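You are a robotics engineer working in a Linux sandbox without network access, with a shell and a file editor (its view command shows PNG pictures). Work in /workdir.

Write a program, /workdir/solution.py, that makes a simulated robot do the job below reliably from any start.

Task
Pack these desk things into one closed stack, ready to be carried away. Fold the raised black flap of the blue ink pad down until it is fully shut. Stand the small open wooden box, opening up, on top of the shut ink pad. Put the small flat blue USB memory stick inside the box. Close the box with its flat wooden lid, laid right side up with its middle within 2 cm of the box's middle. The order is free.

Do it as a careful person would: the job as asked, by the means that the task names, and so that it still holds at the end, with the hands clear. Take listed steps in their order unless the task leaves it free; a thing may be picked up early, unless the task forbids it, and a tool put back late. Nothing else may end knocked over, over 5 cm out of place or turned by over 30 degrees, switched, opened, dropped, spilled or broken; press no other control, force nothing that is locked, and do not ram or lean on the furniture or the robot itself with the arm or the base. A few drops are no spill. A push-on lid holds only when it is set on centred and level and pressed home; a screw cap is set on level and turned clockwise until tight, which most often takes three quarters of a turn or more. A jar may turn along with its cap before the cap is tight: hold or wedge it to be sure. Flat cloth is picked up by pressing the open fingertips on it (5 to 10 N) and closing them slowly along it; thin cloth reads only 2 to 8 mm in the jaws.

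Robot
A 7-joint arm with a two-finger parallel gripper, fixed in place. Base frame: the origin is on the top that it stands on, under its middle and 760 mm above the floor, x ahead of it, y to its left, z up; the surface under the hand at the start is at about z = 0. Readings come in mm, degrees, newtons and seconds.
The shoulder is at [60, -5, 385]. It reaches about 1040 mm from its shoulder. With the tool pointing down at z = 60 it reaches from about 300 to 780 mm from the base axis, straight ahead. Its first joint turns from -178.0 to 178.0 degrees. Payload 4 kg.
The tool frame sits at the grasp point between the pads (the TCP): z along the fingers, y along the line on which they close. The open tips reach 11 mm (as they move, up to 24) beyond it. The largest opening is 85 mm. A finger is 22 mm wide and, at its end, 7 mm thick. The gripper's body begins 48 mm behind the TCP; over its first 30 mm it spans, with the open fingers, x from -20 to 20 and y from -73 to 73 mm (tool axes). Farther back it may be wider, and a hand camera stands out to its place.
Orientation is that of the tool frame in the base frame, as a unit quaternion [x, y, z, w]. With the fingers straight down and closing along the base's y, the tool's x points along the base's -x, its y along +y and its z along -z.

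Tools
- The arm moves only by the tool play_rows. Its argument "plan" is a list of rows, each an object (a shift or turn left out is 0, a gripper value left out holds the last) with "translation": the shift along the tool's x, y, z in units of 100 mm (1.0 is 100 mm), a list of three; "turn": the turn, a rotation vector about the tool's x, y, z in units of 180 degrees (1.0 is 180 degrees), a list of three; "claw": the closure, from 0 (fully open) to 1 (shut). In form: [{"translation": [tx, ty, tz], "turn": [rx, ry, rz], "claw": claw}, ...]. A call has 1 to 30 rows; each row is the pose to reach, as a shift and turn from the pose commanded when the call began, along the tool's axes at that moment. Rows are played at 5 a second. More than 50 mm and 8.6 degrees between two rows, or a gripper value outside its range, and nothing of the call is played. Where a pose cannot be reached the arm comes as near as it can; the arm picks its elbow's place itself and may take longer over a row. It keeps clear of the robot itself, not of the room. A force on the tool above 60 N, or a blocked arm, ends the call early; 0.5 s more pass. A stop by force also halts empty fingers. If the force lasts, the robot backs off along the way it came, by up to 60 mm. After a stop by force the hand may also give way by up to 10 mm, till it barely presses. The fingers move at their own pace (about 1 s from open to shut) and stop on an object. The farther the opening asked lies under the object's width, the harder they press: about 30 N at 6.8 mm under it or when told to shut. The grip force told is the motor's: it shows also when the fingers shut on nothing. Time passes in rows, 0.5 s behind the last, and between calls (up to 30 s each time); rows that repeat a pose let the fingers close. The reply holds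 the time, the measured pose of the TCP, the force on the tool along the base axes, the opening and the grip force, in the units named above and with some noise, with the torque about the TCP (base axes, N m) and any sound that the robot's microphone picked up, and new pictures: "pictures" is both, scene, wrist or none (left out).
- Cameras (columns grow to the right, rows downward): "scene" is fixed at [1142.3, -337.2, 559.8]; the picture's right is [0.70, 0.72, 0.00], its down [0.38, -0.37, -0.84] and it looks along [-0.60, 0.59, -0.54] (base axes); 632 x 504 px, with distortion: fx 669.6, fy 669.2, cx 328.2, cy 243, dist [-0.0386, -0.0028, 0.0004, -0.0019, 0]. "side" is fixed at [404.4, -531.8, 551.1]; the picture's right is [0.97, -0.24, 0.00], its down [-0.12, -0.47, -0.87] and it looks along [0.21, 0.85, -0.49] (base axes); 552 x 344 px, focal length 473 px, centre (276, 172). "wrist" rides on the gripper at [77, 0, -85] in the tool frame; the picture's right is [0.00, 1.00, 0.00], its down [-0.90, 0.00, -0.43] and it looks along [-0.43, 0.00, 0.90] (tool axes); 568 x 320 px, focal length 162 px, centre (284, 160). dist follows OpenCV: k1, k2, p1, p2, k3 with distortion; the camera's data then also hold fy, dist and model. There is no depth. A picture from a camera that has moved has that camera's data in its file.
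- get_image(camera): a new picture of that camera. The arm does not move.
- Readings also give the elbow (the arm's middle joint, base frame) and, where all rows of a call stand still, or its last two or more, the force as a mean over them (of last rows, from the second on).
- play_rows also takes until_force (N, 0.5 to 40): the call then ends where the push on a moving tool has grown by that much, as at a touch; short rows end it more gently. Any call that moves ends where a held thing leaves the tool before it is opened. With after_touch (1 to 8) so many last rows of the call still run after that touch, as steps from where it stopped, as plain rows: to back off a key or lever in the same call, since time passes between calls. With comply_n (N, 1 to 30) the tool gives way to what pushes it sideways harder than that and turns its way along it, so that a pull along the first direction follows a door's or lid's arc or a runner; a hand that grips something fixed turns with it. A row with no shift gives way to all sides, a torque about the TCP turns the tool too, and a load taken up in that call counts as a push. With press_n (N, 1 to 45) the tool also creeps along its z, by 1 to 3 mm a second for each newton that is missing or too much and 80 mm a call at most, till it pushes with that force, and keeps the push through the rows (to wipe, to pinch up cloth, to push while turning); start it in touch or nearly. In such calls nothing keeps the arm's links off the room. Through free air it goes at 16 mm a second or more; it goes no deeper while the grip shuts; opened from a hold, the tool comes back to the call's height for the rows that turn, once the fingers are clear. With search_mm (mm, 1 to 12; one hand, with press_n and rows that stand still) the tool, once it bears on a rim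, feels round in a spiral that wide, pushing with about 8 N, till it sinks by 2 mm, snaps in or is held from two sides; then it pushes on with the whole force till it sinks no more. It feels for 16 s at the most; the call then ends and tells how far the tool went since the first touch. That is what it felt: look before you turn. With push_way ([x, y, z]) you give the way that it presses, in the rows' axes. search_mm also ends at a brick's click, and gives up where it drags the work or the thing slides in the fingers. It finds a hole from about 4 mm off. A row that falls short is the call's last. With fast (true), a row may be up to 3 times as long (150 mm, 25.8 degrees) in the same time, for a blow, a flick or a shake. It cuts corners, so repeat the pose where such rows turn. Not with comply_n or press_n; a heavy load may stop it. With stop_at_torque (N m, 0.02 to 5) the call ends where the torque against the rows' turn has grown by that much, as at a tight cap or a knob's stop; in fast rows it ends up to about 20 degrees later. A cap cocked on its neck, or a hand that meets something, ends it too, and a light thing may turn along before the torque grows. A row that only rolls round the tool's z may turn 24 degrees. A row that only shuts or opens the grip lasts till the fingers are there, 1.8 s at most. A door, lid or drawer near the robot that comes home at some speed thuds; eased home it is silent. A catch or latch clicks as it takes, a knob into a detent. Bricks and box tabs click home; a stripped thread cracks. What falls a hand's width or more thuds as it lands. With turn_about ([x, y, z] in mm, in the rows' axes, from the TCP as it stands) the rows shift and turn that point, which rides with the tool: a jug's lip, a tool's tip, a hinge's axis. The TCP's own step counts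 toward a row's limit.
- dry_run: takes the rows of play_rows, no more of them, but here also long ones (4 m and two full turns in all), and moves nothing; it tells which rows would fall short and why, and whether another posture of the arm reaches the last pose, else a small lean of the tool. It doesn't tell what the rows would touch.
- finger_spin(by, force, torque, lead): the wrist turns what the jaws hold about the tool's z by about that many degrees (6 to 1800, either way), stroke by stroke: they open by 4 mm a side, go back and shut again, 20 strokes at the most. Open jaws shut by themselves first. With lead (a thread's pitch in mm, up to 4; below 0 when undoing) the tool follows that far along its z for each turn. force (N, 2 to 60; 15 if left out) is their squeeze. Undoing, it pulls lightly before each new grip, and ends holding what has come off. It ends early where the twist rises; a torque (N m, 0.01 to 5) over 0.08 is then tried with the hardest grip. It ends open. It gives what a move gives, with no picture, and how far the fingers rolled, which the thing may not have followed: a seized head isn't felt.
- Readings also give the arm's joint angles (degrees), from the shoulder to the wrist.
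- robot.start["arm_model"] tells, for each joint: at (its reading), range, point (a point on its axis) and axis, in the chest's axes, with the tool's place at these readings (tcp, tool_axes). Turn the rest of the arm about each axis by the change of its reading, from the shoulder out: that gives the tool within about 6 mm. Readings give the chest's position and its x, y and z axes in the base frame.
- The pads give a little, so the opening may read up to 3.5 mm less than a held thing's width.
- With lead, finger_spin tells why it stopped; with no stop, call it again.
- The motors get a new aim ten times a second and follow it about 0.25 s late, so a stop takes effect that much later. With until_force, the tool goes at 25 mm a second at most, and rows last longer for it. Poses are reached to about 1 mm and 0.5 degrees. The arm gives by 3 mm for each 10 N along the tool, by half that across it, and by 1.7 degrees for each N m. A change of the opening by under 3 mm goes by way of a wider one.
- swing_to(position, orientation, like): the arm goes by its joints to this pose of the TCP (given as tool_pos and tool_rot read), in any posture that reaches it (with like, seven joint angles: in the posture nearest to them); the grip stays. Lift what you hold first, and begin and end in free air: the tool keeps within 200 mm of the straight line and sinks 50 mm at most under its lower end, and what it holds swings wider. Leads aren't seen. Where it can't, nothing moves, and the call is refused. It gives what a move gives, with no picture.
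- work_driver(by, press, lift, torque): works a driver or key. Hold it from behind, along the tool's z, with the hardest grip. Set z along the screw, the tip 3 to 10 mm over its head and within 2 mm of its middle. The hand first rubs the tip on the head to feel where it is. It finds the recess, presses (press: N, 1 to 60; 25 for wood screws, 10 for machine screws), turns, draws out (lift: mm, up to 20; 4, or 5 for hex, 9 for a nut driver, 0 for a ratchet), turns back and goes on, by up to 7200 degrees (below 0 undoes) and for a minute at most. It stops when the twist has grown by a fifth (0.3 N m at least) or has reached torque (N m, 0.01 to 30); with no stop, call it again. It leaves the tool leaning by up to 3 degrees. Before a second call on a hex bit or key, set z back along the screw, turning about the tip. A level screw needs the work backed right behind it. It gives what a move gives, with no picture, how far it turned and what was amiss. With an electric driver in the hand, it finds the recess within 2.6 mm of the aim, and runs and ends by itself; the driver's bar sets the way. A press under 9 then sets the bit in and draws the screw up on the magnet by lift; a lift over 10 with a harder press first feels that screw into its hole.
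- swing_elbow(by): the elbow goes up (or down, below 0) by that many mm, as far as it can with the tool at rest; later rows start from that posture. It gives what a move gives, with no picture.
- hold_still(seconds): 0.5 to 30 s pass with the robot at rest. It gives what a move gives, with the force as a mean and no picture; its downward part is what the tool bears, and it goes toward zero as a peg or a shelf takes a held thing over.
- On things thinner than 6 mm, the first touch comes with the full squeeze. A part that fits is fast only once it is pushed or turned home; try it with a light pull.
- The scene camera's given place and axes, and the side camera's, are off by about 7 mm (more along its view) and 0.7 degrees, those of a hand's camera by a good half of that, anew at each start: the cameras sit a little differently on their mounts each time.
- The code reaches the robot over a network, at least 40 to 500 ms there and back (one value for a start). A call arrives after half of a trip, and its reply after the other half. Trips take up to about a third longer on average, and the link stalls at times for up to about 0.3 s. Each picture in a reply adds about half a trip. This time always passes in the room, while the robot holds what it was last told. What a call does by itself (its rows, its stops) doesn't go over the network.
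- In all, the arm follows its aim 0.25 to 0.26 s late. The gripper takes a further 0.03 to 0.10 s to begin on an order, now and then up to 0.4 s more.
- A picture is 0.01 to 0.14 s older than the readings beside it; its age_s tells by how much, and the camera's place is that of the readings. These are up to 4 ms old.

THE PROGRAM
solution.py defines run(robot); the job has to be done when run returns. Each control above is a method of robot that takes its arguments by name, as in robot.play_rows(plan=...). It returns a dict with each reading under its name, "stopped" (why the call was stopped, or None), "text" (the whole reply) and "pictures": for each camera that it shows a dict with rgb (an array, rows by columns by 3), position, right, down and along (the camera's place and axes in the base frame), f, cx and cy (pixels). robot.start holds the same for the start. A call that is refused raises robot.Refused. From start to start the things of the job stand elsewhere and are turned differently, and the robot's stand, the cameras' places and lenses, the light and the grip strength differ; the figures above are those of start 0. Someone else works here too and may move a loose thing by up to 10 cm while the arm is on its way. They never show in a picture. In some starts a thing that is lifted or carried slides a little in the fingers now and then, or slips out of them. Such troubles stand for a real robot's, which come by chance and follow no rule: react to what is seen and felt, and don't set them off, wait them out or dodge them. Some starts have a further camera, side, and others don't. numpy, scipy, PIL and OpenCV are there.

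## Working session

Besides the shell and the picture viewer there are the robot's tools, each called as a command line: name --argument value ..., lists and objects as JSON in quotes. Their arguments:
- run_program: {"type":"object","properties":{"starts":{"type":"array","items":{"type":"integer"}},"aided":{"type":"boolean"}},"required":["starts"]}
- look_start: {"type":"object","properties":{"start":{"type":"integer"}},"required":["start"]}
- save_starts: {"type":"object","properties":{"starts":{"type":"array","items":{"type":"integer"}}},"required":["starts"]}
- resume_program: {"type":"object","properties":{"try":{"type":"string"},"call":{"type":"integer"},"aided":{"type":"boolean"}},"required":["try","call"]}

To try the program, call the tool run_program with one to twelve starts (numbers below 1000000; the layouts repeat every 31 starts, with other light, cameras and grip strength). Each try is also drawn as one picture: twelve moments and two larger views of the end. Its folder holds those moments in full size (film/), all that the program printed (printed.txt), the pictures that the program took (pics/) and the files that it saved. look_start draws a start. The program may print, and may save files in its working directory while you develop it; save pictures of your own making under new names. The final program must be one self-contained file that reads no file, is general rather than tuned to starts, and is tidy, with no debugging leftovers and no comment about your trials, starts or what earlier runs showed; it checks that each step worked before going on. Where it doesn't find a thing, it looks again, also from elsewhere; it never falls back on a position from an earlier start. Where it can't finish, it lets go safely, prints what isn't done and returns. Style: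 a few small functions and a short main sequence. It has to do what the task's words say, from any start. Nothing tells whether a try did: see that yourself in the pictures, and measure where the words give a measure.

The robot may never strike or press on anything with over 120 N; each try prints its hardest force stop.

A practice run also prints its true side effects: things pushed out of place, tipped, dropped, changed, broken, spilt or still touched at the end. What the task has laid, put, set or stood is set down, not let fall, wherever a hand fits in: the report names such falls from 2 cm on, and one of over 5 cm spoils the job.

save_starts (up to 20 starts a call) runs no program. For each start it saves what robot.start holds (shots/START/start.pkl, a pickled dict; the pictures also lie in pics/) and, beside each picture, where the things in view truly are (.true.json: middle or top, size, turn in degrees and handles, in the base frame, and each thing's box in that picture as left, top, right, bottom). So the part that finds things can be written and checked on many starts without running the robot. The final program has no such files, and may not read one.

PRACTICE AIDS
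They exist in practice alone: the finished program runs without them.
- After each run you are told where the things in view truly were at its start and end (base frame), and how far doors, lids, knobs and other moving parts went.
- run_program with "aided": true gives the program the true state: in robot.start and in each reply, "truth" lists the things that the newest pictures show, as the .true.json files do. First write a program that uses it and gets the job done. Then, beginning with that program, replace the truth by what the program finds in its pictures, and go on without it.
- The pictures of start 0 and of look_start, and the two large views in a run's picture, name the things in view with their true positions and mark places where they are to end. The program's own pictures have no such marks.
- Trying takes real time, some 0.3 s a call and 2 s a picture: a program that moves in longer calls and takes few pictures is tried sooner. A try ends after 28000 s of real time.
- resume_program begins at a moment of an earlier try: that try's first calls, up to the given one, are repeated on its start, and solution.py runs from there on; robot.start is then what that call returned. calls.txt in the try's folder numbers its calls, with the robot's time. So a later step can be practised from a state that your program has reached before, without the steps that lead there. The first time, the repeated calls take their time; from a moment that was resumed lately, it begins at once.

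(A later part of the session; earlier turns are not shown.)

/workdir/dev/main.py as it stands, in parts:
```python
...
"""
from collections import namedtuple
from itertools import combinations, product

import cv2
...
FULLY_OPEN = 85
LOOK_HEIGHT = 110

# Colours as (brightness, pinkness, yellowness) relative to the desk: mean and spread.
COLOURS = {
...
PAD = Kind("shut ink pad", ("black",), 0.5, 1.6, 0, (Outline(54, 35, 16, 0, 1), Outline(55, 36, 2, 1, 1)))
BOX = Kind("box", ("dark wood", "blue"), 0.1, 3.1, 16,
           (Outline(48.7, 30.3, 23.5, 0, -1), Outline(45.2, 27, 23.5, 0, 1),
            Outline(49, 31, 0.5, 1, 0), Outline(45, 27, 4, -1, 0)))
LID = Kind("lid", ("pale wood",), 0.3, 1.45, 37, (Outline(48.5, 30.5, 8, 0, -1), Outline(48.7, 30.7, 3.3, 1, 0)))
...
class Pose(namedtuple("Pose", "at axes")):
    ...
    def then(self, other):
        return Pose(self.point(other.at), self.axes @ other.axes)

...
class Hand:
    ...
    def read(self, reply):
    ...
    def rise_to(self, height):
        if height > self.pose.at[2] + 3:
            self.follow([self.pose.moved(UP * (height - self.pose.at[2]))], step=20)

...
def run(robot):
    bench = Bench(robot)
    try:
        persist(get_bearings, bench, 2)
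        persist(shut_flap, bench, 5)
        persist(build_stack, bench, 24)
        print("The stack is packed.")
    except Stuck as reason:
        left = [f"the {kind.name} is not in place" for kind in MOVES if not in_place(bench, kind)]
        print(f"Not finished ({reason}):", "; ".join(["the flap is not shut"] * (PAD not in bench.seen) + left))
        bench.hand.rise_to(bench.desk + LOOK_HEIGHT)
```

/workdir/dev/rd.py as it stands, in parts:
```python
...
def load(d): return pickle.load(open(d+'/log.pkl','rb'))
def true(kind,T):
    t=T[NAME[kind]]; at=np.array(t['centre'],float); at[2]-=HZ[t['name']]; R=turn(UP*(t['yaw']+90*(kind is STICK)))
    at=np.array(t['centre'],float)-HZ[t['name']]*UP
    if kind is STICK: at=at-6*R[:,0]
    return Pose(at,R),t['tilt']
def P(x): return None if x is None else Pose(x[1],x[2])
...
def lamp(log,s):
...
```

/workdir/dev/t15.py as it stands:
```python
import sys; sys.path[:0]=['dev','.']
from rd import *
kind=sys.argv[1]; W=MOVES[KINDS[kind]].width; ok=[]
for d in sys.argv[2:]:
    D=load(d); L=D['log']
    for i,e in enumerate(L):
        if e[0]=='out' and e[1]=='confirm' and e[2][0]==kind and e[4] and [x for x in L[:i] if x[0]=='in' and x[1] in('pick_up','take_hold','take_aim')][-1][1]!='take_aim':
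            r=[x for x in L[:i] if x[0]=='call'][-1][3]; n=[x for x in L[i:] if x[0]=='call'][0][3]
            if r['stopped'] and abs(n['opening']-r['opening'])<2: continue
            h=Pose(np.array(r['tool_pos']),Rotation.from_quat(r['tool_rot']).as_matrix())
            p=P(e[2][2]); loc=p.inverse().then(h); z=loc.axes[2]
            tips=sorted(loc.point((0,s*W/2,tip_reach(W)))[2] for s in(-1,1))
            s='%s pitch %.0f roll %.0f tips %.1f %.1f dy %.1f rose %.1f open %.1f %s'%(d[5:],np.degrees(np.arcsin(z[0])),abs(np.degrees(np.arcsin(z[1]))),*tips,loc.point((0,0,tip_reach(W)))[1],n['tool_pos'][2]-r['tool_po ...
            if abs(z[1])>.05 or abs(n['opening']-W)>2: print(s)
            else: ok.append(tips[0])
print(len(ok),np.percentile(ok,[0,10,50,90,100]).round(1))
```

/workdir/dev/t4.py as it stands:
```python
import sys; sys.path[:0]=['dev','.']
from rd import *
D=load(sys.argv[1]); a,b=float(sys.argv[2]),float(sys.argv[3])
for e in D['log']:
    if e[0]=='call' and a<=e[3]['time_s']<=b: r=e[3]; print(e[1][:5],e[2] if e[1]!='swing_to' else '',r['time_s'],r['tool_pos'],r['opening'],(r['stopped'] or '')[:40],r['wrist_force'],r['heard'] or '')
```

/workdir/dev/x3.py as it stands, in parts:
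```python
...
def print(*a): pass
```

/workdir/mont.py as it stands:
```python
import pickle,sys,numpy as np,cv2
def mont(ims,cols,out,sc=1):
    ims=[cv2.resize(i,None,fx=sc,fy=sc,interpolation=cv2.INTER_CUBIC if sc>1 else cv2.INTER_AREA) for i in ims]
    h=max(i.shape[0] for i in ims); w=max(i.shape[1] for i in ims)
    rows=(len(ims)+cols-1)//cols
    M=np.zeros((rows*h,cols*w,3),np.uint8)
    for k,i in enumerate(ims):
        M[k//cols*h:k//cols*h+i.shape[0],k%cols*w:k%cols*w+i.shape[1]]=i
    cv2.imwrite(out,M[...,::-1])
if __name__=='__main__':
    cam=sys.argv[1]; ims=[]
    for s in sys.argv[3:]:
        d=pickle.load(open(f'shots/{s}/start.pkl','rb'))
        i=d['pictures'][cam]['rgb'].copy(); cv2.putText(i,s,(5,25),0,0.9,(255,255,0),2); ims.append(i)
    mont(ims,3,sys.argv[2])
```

```bash
cd /workdir && cat > dev/t18.py <<'EOF'
import sys; sys.path[:0]=['dev','.']
from rd import *
for d in sys.argv[1:]:
    D=load(d); L=D['log']
    for i,e in enumerate(L):
        if e[0]=='out' and e[1]=='take_aim' and e[2][1]=='lid' and e[4]:
            r=[x[3] for x in L[:i] if x[0]=='call'][-1]
            h=Pose(np.array(r['tool_pos']),Rotation.from_quat(r['tool_rot']).as_matrix())
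            c=[x for x in L[:i] if x[0]=='out' and x[1]=='confirm'][-1]
            T=D['pics'][c[2][1][1]]['truth']
            g0,g1=P(e[2][2]),P(e[4])
            tl=true(LID,T)[0]; tb=true(BOX,T)[0]
            ax=h.axes[:,:2]
            print(d[5:],'before',((h.then(g0).at-tl.at)@h.axes).round(1),'held',((h.then(g1).at-tl.at)@h.axes).round(1),'tilt',T['wooden lid']['tilt'],'box',((P(c[4]).at-tb.at)@ax).round(1),'pitch %.0f'%np.degrees(np.arccos(-h.axes[2,2])))
EOF
python dev/t18.py runs/022_start* runs/023_start* runs/018_start*
```

```text
022_start124 before [ 0.6 -0.  -2.4] held [ 0.6 -0.7 -2.4] tilt 1 box [0.3 0.1] pitch 0
022_start125 before [ 0.6 -0.4  0.5] held [-0.1 -0.4  0.5] tilt 0 box [-0.5 -0. ] pitch 0
022_start126 before [-0.7 -0.1 -0.4] held [-0.   1.1 -0.3] tilt 0 box [-0.4  0.7] pitch 10
022_start127 before [-0.6 -0.4 -2.4] held [ 0.7 -1.5 -2.4] tilt 1 box [ 0.3 -1. ] pitch 0
022_start127 before [-2.   0.2  2.6] held [-0.6 -1.3  2.6] tilt 0 box [ 0.2 -1.1] pitch 0
022_start130 before [ 0.1  0.2 -0.3] held [ 0.8  0.5 -0.3] tilt 0 box [-0.1 -0.3] pitch 5
022_start132 before [1.2 0.3 0.2] held [0.7 0.7 0.2] tilt 0 box [1.1 0.1] pitch 0
022_start133 before [0.5 0.4 1. ] held [0.4 0.6 1. ] tilt 0 box [0.8 0.3] pitch 15
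022_start134 before [ 0.7  0.8 -0.1] held [ 0.2  1.3 -0.1] tilt 0 box [-0.2  0.6] pitch 5
022_start139 before [ 0.3  0.1 -0.4] held [ 0.1 -0.3 -0.4] tilt 0 box [ 0.6 -0.3] pitch 10
022_start144 before [-0.3  0.1  0.6] held [ 0.3 -0.5  0.9] tilt 0 box [ 0.3 -0. ] pitch 20
023_start155 before [ 0.9 -0.3  0.3] held [-0.4  0.2  0.3] tilt 0 box [-0.4 -0. ] pitch 0
023_start157 before [-0.6  0.6 -0.5] held [-0.4  1.1 -0.5] tilt 0 box [0.4 0.3] pitch 10
023_start163 before [0.5 0.1 0.1] held [ 2.  -0.2  0.1] tilt 0 box [ 0.5 -0.3] pitch 0
023_start164 before [-1.7 -0.  -0.2] held [-2.2  0.1 -0.3] tilt 0 box [-1.4 -0.7] pitch 15
023_start165 before [ 0.9 -0.6 -0. ] held [-0.3  0.3 -0.2] tilt 0 box [-1.5  0.6] pitch 5
023_start175 before [ 0.6  0.1 -0.3] held [-0.3 -1.1 -0.6] tilt 0 box [ 0.  -1.2] pitch 20
018_start104 before [0.8 0.1 0.3] held [0.4 0.3 0.3] tilt 0 box [0.6 0.3] pitch 0
018_start111 before [ 0.9 -0.2 -1.6] held [ 0.2 -0.4 -1.8] tilt 2 box [-0.6 -0.4] pitch 15
018_start115 before [ 0.4  0.6 -0.4] held [-0.6  0.5 -0.5] tilt 0 box [-1.  -0.4] pitch 10
018_start116 before [-0.5 -0.2  0.1] held [-0.2  0.2  0.2] tilt 0 box [0.8 0.7] pitch 20
018_start97 before [-0.6  0.3  0.2] held [0.4 0.2 0.1] tilt 0 box [ 0.2 -0.8] pitch 5
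018_start98 before [-0.4 -0.1 -3.6] held [-0.4  1.7 -3.6] tilt 3 box [0.6 0.9] pitch 10
```

```bash
cd /workdir && python dev/rd.py runs/023_start164 runs/023_start157 runs/023_start175 runs/023_start165 | cut -c1-260
```

```text
runs/023_start164 cpu 56 lamp (137, 'module', 154.0) open? box11 memo11 lid11 cal[0.5 1.5 -5.5 0.4 0.1 -0.6] -0.0 open3 box1 memo1 lid1 k pad#6[1.1 -0.6 0.4] f0.81 f0.10 
  65 FLAP f0.92 HEARD(thud) felt 15.5 k pad#9- cal[0.5 1.2 -5.5 0.4 0.1 -0.6] -0.0 k pad#11[0.9 -0.4 0.5] box#13- => box 
  125 HOLD box#15[1.5 0.7 0.5] c:box#16[1.0 1.1 0.2] STOP(stopped in row 3: the held thi) box#18- => box 
  160 HOLD box#20[1.6 1.1 -0.0] c:box#21[1.1 1.0 0.3] _AIM STOP(stopped in row 6: the held thi) RAISE ('the thing slipped out of the fingers') box#23- => box 
  203 HOLD box#25[1.5 0.2 0.5] box#27[1.7 0.7 0.1] c:box#28[1.1 0.5 0.2] _AIM c:pad#29[1.4 -0.3 0.2] DOWN box#31[1.7 0.2 -0.1] stick#31- => stick 
  264 HOLD lid#33[-1.9 -1.1 0.3] stick#33[-0.1 1.5 -0.3] c:ick#34[0.8 1.2 -0.7] _AIM c:box#35[2.2 -0.4 -0.2] DOWN box#37[1.3 -0.1 0.6] stick#37[-0.2 0.8 0.4] => lid 
  326 HOLD lid#39[-1.7 -1.1 0.1] c:lid#40[-1.4 -0.4 0.2] _AIM c:box#41[1.5 -0.7 0.3] DOWN lid#43[-1.5 -0.3 0.2] => lid E_UP lid#45[-1.8 -0.2 0.9] => None
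runs/023_start157 cpu 54 lamp (1000000000.0, 0) open4 box4 memo2 lid2 cal[-0.9 1.4 0.8 -0.1 0.4 0.2] -0.2 open2 box1 memo0 lid1 k pad#6[0.4 0.1 0.2] f0.73 f0.11 
  57 FLAP f0.92 HEARD(thud) felt 15.5 k pad#9- cal[-0.9 1.4 0.7 -0.1 0.4 0.2] 0.0 k pad#11[-0.2 0.4 0.0] box#13- => box 
  115 HOLD box#15[0.9 0.5 0.1] c:box#16[0.5 -0.1 -0.3] _AIM c:pad#17[0.2 0.5 -0.1] DOWN box#19[-0.0 1.2 -0.2] stick#19- => stick 
  163 HOLD lid#21[-0.5 -0.8 0.0] stick#21[-0.2 0.1 -0.4] c:ick#22[1.2 0.4 0.1] _AIM STOP(stopped in row 5: the held thi) RAISE ('the thing slipped out of the fingers') STOP(stopped in row 1: the held thi) box#24[0.0 1.0 -0.3] stick#24- => stick 
  208 HOLD stick#26[-0.4 -0.0 -0.4] lid#28[-0.5 0.3 -0.1] stick#28[-0.1 0.2 -1.1] c:ick#29[0.7 -0.1 -0.9] _AIM c:box#30[-0.3 0.5 -0.9] DOWN box#32[0.0 0.8 0.7] stick#32[-0.1 -0.3 0.5] => lid 
  270 HOLD lid#34[-0.4 -1.2 0.1] c:lid#35[-0.1 -1.2 -0.2] _AIM c:box#36[-0.4 0.3 0.3] DOWN lid#38[-1.1 -0.9 0.6] => lid E_UP lid#40[-0.6 -0.5 0.0] => None
runs/023_start175 cpu 51 lamp (45, 'upper', 293.3) open48 box? memo37 lid55 cal[4.1 -0.0 11.0 0.0 -0.3 0.1] -39.2 open1 box1 memo1 lid2 k pad#6[-0.4 -0.2 -0.1] f0.27 f0.94 
  44 FLAP f0.91 HEARD(thud) felt -24.4 k pad#9- cal[4.1 -0.3 11.3 0.0 -0.3 0.1] -39.9 k pad#11[-0.3 -0.1 -0.2] box#13- => box 
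  95 HOLD box#15[-1.6 -0.2 -0.3] c:box#16[-1.0 0.2 -0.6] _AIM c:pad#17[-0.0 0.4 -0.4] DOWN box#19[-0.1 -0.1 -0.4] stick#19- => stick 
  140 HOLD stick#21[-1.2 1.2 -1.6] c:ick#22[0.4 0.6 2.1] _AIM RAISE ('the thing slipped out of the fingers') STOP(stopped in row 1: the held thi) box#24[-0.2 0.1 -0.4] stick#24- => stick 
  187 HOLD stick#26[-0.9 0.4 0.3] c:ick#27[1.2 0.0 1.9] _AIM c:box#28[-0.1 -0.2 -0.4] DOWN box#30[0.1 -1.1 0.3] stick#30[-0.2 -0.0 -0.2] => lid 
  240 HOLD lid#32[-1.1 -0.6 -0.2] c:lid#33[-0.6 -0.4 0.1] _AIM c:box#34[0.1 -1.2 0.1] DOWN lid#36[-0.3 -0.1 -0.1] => lid E_UP lid#38[-0.6 0.1 -0.0] => None
runs/023_start165 cpu 55 lamp (119, 'module', 127.5) open26 box30 memo26 lid25 cal[-0.9 -0.4 -3.4 0.0 -0.5 -0.3] 1.0 open1 box? memo? lid1 k pad#6[0.1 0.6 0.3] f0.93 f0.03 
  57 FLAP f0.86 HEARD(thud) felt 15.4 k pad#9- cal[-0.8 -0.7 -3.2 -0.0 -0.6 -0.3] -0.1 k pad#11[0.0 0.2 -0.7] box#13- => box 
  106 HOLD box#15[0.0 -1.1 -0.2] c:box#16- RAISE ('the box is not where it was') box#18- => box 
  137 HOLD box#20[-0.1 -1.0 0.0] box#22[0.1 -1.4 -0.2] c:box#23[0.8 -0.9 0.3] _AIM c:pad#24[0.6 -0.3 -0.3] DOWN box#26[0.4 -0.0 -0.3] stick#26[-0.1 0.0 -0.2] => stick 
  195 HOLD stick#28[-0.3 0.1 -0.2] c:ick#29[1.5 -0.0 -1.7] _AIM c:box#30[0.4 -0.7 0.1] DOWN box#32[-1.0 -0.1 -0.9] stick#32[0.5 -0.6 -1.3] => lid 
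  247 HOLD lid#34[-0.6 -0.9 0.4] c:lid#35[1.0 -0.7 -0.0] _AIM c:box#36[-1.6 -0.6 -0.4] DOWN lid#38[-0.5 -0.2 0.1] => lid E_UP lid#40[-0.3 -0.3 -0.2] => None
```

```bash
cd /workdir && python dev/t4.py runs/023_start164 138 150 | cut -c1-200; echo; python dev/t4.py runs/023_start164 172 192 | cut -c1-200; python dev/t15.py "box" runs/023_start164 | head -4; echo; python dev/t4.py runs/023_start157 178 194 | cut -c1-200; echo;  python dev/t4.py runs/023_start175 156 172 | cut -c1-200
```

```text
play_ {} 138.6 [821.9, 219.0, 86.7] 85.0  [-0.2, -0.5, 0.0] 
play_ {} 139.8 [823.2, 216.4, 88.6] 85.0  [0.0, 0.5, -0.6] 
play_ {} 141.2 [823.1, 216.6, 88.5] 80.3  [-0.7, 0.2, 0.4] 
play_ {'until_force': 4} 144.6 [825.3, 216.0, 29.9] 80.3  [0.0, 0.3, -0.3] 
play_ {} 148.1 [825.0, 215.7, 29.6] 61.9  [0.4, -0.5, -0.1] 

play_ {} 177.5 [819.5, 216.4, 88.9] 85.4  [1.0, -0.7, -0.4] 
play_ {} 178.7 [821.7, 215.9, 90.4] 85.4  [0.1, 0.6, -0.1] 
play_ {} 180.1 [821.2, 216.2, 90.0] 80.0  [-0.5, -0.4, 0.8] 
play_ {'until_force': 4} 183.9 [818.2, 215.0, 26.5] 80.0  [0.0, -0.7, 0.0] 
play_ {} 187.4 [818.4, 215.0, 27.4] 62.2  [0.1, -0.1, 0.1] 
play_ {} 189.2 [818.5, 214.2, 60.7] 62.2  [-0.9, 0.2, 0.1] 
play_ {} 191.7 [632.8, 145.0, 63.2] 52.8 stopped in row 6: the held thing left th [-0.2, -0.1, -0.8] 
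3 [ 9.3  9.4  9.9 12.2 12.7]

play_ {} 181.2 [498.6, 548.3, 102.2] 85.5  [0.6, -0.5, 0.0] 
play_ {} 182.9 [508.8, 559.0, 93.3] 85.5  [-0.8, 0.2, 0.3] 
swing  184.4 [508.8, 559.0, 92.5] 85.5  [0.0, -0.1, 0.0] 
play_ {} 186.0 [517.7, 568.5, 86.0] 85.5  [-0.6, 0.9, -0.1] 
play_ {} 187.0 [517.2, 568.9, 84.9] 85.5  [0.5, 0.8, -0.3] 
play_ {} 188.8 [517.6, 568.2, 84.6] 32.5  [0.3, 0.0, 0.1] 
play_ {'until_force': 4} 192.0 [518.8, 568.2, 24.6] 32.5  [-1.5, -0.6, 1.3] 

swing  156.0 [545.6, 271.9, 69.7] 85.3  [-0.5, -1.1, -0.1] 
play_ {} 156.7 [545.6, 271.9, 69.7] 85.3  [0.2, -0.4, -0.3] 
play_ {} 158.2 [478.9, 297.4, 70.6] 85.3  [-0.3, 0.9, 0.1] 
play_ {} 158.9 [481.3, 298.8, 69.6] 85.3  [0.0, 0.2, -0.8] 
play_ {} 162.1 [485.3, 314.3, 45.5] 85.3  [-0.5, -0.3, 0.6] 
play_ {} 162.9 [482.3, 315.9, 44.6] 85.3  [0.5, 0.7, -0.4] 
play_ {} 164.3 [482.3, 315.7, 44.6] 31.5  [-0.3, -0.1, 1.1] 
play_ {'until_force': 4} 167.5 [482.9, 316.3, -15.3] 31.5  [-1.3, 0.0, 3.0] 
play_ {} 169.2 [484.3, 316.4, -14.8] 19.3  [1.9, -1.0, 3.1] 
play_ {} 170.7 [483.0, 315.9, 31.6] 19.3  [0.1, 0.3, -0.6] 
```

```bash
cd /workdir && python dev/t4.py runs/023_start164 148 156 | cut -c1-200; echo; python dev/t4.py runs/023_start157 192 202 | cut -c1-200; echo;  python dev/t4.py runs/023_start175 170 182 | cut -c1-200; sed -n 1,3p runs/023_start164/calls.txt | cut -c1-200; python - <<'EOF'
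import sys; sys.path[:0]=['dev','.']
from rd import *
D=load('runs/023_start164')
for i in (15,16,17,18,20,21,22,23,25,27,28):
    t=D['pics'][i]['truth']['wooden card box']; print(i,t['centre'],t['yaw'],t['tilt'])
EOF
```

```text
play_ {} 148.1 [825.0, 215.7, 29.6] 61.9  [0.4, -0.5, -0.1] 
play_ {} 150.6 [824.3, 216.7, 65.1] 53.2 stopped in row 3: the held thing left th [0.2, -0.5, 0.8] 
play_ {} 152.2 [825.3, 215.8, 110.1] 53.2  [-0.7, -0.4, -1.2] 
play_ {} 154.0 [825.6, 216.0, 110.6] 85.4  [0.1, 0.1, -0.3] 

play_ {'until_force': 4} 192.0 [518.8, 568.2, 24.6] 32.5  [-1.5, -0.6, 1.3] 
play_ {} 194.2 [518.3, 568.1, 25.0] 19.5  [0.2, -1.4, 2.8] 
play_ {} 195.8 [518.2, 567.9, 70.9] 19.5  [0.1, 0.4, -0.3] 
play_ {} 198.2 [437.3, 507.0, 71.6] 9.3 stopped in row 5: the held thing left th [0.3, -0.3, -0.6] 
play_ {} 199.2 [437.9, 507.9, 72.8] 9.3 stopped in row 1: the held thing left th [0.3, -0.8, 0.9] 
play_ {} 200.4 [437.8, 503.3, 109.7] 9.3  [0.7, -0.9, 0.3] 

play_ {} 170.7 [483.0, 315.9, 31.6] 19.3  [0.1, 0.3, -0.6] 
play_ {} 172.5 [508.0, 294.9, 31.2] 9.4  [-0.8, -0.1, 0.4] 
play_ {} 173.3 [508.8, 295.4, 32.0] 9.4 stopped in row 1: the held thing left th [0.6, 0.6, 1.3] 
play_ {} 174.3 [507.9, 292.6, 69.9] 9.4  [0.9, -0.1, -0.7] 
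play_ {} 176.0 [508.3, 292.9, 69.9] 85.0  [0.5, -0.1, 1.2] 
play_ {} 177.7 [543.9, 288.9, 70.2] 85.0  [1.2, 0.0, 0.4] 
swing  179.0 [543.8, 288.6, 70.4] 85.0  [0.3, 0.0, -0.8] 
play_ {} 180.6 [580.7, 281.5, 70.8] 85.0  [0.2, 0.0, -1.3] 
swing  182.0 [580.7, 281.1, 71.2] 85.0  [0.2, -0.2, -0.2] 
1 0.3 s get_image
2 8.4 s play_rows
3 10.6 s play_rows
15 [830.0, 217.0, 12.0] 173.0 0
16 [830.0, 217.0, 12.0] 173.0 0
17 [828.0, 216.0, 12.0] 175.0 0
18 [828.0, 216.0, 12.0] 175.0 0
20 [828.0, 216.0, 12.0] 175.0 0
21 [828.0, 216.0, 12.0] 175.0 0
22 [774.0, 192.0, 12.0] -176.0 0
23 [774.0, 192.0, 12.0] -176.0 0
25 [774.0, 192.0, 12.0] -176.0 0
27 [774.0, 192.0, 12.0] -176.0 0
28 [774.0, 192.0, 12.0] -176.0 0
```

```bash
cd /workdir && cat > dev/t19.py <<'EOF'
import sys; sys.path[:0]=['dev','.']
from rd import *
import copy
seen={}
for d in sorted(glob.glob('runs/0[12]*_start*')):
    if not os.path.exists(d+'/log.pkl') or int(d[5:8])<13: continue
    s=int(d.split('start')[1].split('_')[0])
    try: L=load(d)['log']
    except Exception as e: continue
    e=[x for x in L if x[0]=='call'][-1]
    out=[]
    for up in (0,40):
        f=copy.deepcopy(e); f[3]['tool_pos'][2]+=up; f[3]['elbow'][2]+=up/2
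        out.append(lamp([f],s)[:2])
    seen[s%31]=(np.round(e[3]['tool_pos']).tolist(),out)
for k in sorted(seen): print(k,*seen[k])
EOF
python dev/t19.py; python - <<'EOF'
import json,glob
for s in range(31):
    for f in glob.glob(f'/workdir/shots/{s}/pics/*scene*.true.json'):
        t=json.load(open(f)); t=t.get('things',t) if isinstance(t,dict) else t
        p=[x for x in t if x['name']=='ink pad']
        print(s,p[0]['centre'] if p else None,end='; ')
EOF
```

```text
0 [703.0, 156.0, 110.0] [(219, 'hand'), (217, 'module')]
1 [624.0, 130.0, 70.0] [(65, 'upper'), (71, 'upper')]
2 [296.0, 513.0, 111.0] [(1000000000.0, 0), (1000000000.0, 0)]
3 [492.0, 134.0, 110.0] [(242, 'module'), (236, 'module')]
4 [556.0, 109.0, 110.0] [(220, 'module'), (214, 'module')]
5 [440.0, 66.0, 111.0] [(337, 'module'), (333, 'module')]
6 [654.0, 176.0, 71.0] [(68, 'upper'), (73, 'upper')]
7 [582.0, 200.0, 110.0] [(130, 'module'), (120, 'module')]
8 [620.0, 210.0, 111.0] [(277, 'module'), (272, 'module')]
9 [629.0, 239.0, 109.0] [(228, 'module'), (222, 'module')]
10 [705.0, 39.0, 109.0] [(311, 'module'), (308, 'module')]
11 [426.0, 239.0, 110.0] [(235, 'module'), (229, 'module')]
12 [659.0, 143.0, 70.0] [(61, 'upper'), (67, 'upper')]
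13 [491.0, 181.0, 110.0] [(243, 'hand'), (238, 'module')]
14 [613.0, 199.0, 111.0] [(136, 'hand'), (136, 'hand')]
15 [468.0, 262.0, 111.0] [(195, 'module'), (188, 'module')]
16 [508.0, 128.0, 110.0] [(252, 'module'), (246, 'module')]
17 [462.0, 273.0, 110.0] [(227, 'hand'), (227, 'hand')]
18 [587.0, 341.0, 69.0] [(81, 'upper'), (85, 'upper')]
19 [536.0, 178.0, 110.0] [(207, 'hand'), (207, 'hand')]
20 [672.0, 225.0, 70.0] [(57, 'upper'), (62, 'upper')]
21 [628.0, 102.0, 69.0] [(62, 'upper'), (68, 'upper')]
22 [642.0, 268.0, 70.0] [(81, 'upper'), (85, 'upper')]
23 [624.0, 275.0, 70.0] [(67, 'upper'), (73, 'upper')]
24 [423.0, 120.0, 109.0] [(322, 'hand'), (321, 'module')]
25 [469.0, 181.0, 110.0] [(239, 'module'), (233, 'module')]
26 [221.0, 541.0, 109.0] [(1000000000.0, 0), (1000000000.0, 0)]
27 [637.0, 207.0, 111.0] [(114, 'hand'), (114, 'hand')]
28 [549.0, 116.0, 110.0] [(216, 'module'), (210, 'module')]
29 [367.0, 201.0, 111.0] [(147, 'module'), (138, 'module')]
30 [649.0, 219.0, 70.0] [(86, 'upper'), (90, 'upper')]
0 [700.0, 173.0, 7.0]; 1 [628.0, 147.0, -33.0]; 2 [303.0, 529.0, 7.0]; 3 [499.0, 149.0, 7.0]; 4 [555.0, 126.0, 7.0]; 5 [438.0, 82.0, 7.0]; 6 [669.0, 182.0, -33.0]; 7 [597.0, 200.0, 7.0]; 8 [627.0, 228.0, 7.0]; 9 [645.0, 246.0, 7.0]; 10 [724.0, 76.0, 7.0]; 11 [437.0, 250.0, 7.0]; 12 [668.0, 157.0, -33.0]; 13 [488.0, 198.0, 7.0]; 14 [627.0, 194.0, 7.0]; 15 [477.0, 273.0, 7.0]; 16 [524.0, 124.0, 7.0]; 17 [454.0, 286.0, 7.0]; 18 [578.0, 357.0, -33.0]; 19 [542.0, 163.0, 7.0]; 20 [677.0, 210.0, -33.0]; 21 [640.0, 114.0, -33.0]; 22 [635.0, 285.0, -33.0]; 23 [654.0, 274.0, -33.0]; 24 [423.0, 123.0, 7.0]; 25 [484.0, 178.0, 7.0]; 26 [230.0, 555.0, 7.0]; 27 [651.0, 197.0, 7.0]; 28 [549.0, 134.0, 7.0]; 29 [382.0, 200.0, 7.0]; 30 [678.0, 214.0, -33.0]; 
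```

```bash
cd /workdir && python - <<'EOF'
s=open('dev/main.py').read()
s=s.replace("from collections import namedtuple\n","from collections import namedtuple\nfrom contextlib import suppress\n")
s=s.replace("LOOK_HEIGHT = 110\n","LOOK_HEIGHT = 110\nCLEAR_HEIGHT = 150\n")
old='''        print(f"Not finished ({reason}):", "; ".join(["the flap is not shut"] * (PAD not in bench.seen) + left))
        bench.hand.rise_to(bench.desk + LOOK_HEIGHT)
'''
new='''        print(f"Not finished ({reason}):", "; ".join(["the flap is not shut"] * (PAD not in bench.seen) + left))
    with suppress(Mishap, robot.Refused):
        bench.hand.rise_to(bench.desk + CLEAR_HEIGHT)
'''
assert old in s
s=s.replace(old,new)
open('dev/main.py','w').write(s)
EOF
cp dev/main.py solution.py && cp dev/main.py dev/main_v6.py && python -c "import solution" && tail -16 solution.py && grep -nE "open\(|pickle|truth|start ?[0-9]|trial" solution.py; python -m pyflakes solution.py 2>&1 | head
```

```text
            print("Trying again:", mishap)
    raise Stuck("too many tries")


def run(robot):
    bench = Bench(robot)
    try:
        persist(get_bearings, bench, 2)
        persist(shut_flap, bench, 5)
        persist(build_stack, bench, 24)
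        print("The stack is packed.")
    except Stuck as reason:
        left = [f"the {kind.name} is not in place" for kind in MOVES if not in_place(bench, kind)]
        print(f"Not finished ({reason}):", "; ".join(["the flap is not shut"] * (PAD not in bench.seen) + left))
    with suppress(Mishap, robot.Refused):
        bench.hand.rise_to(bench.desk + CLEAR_HEIGHT)
python3.13: No module named pyflakes
```

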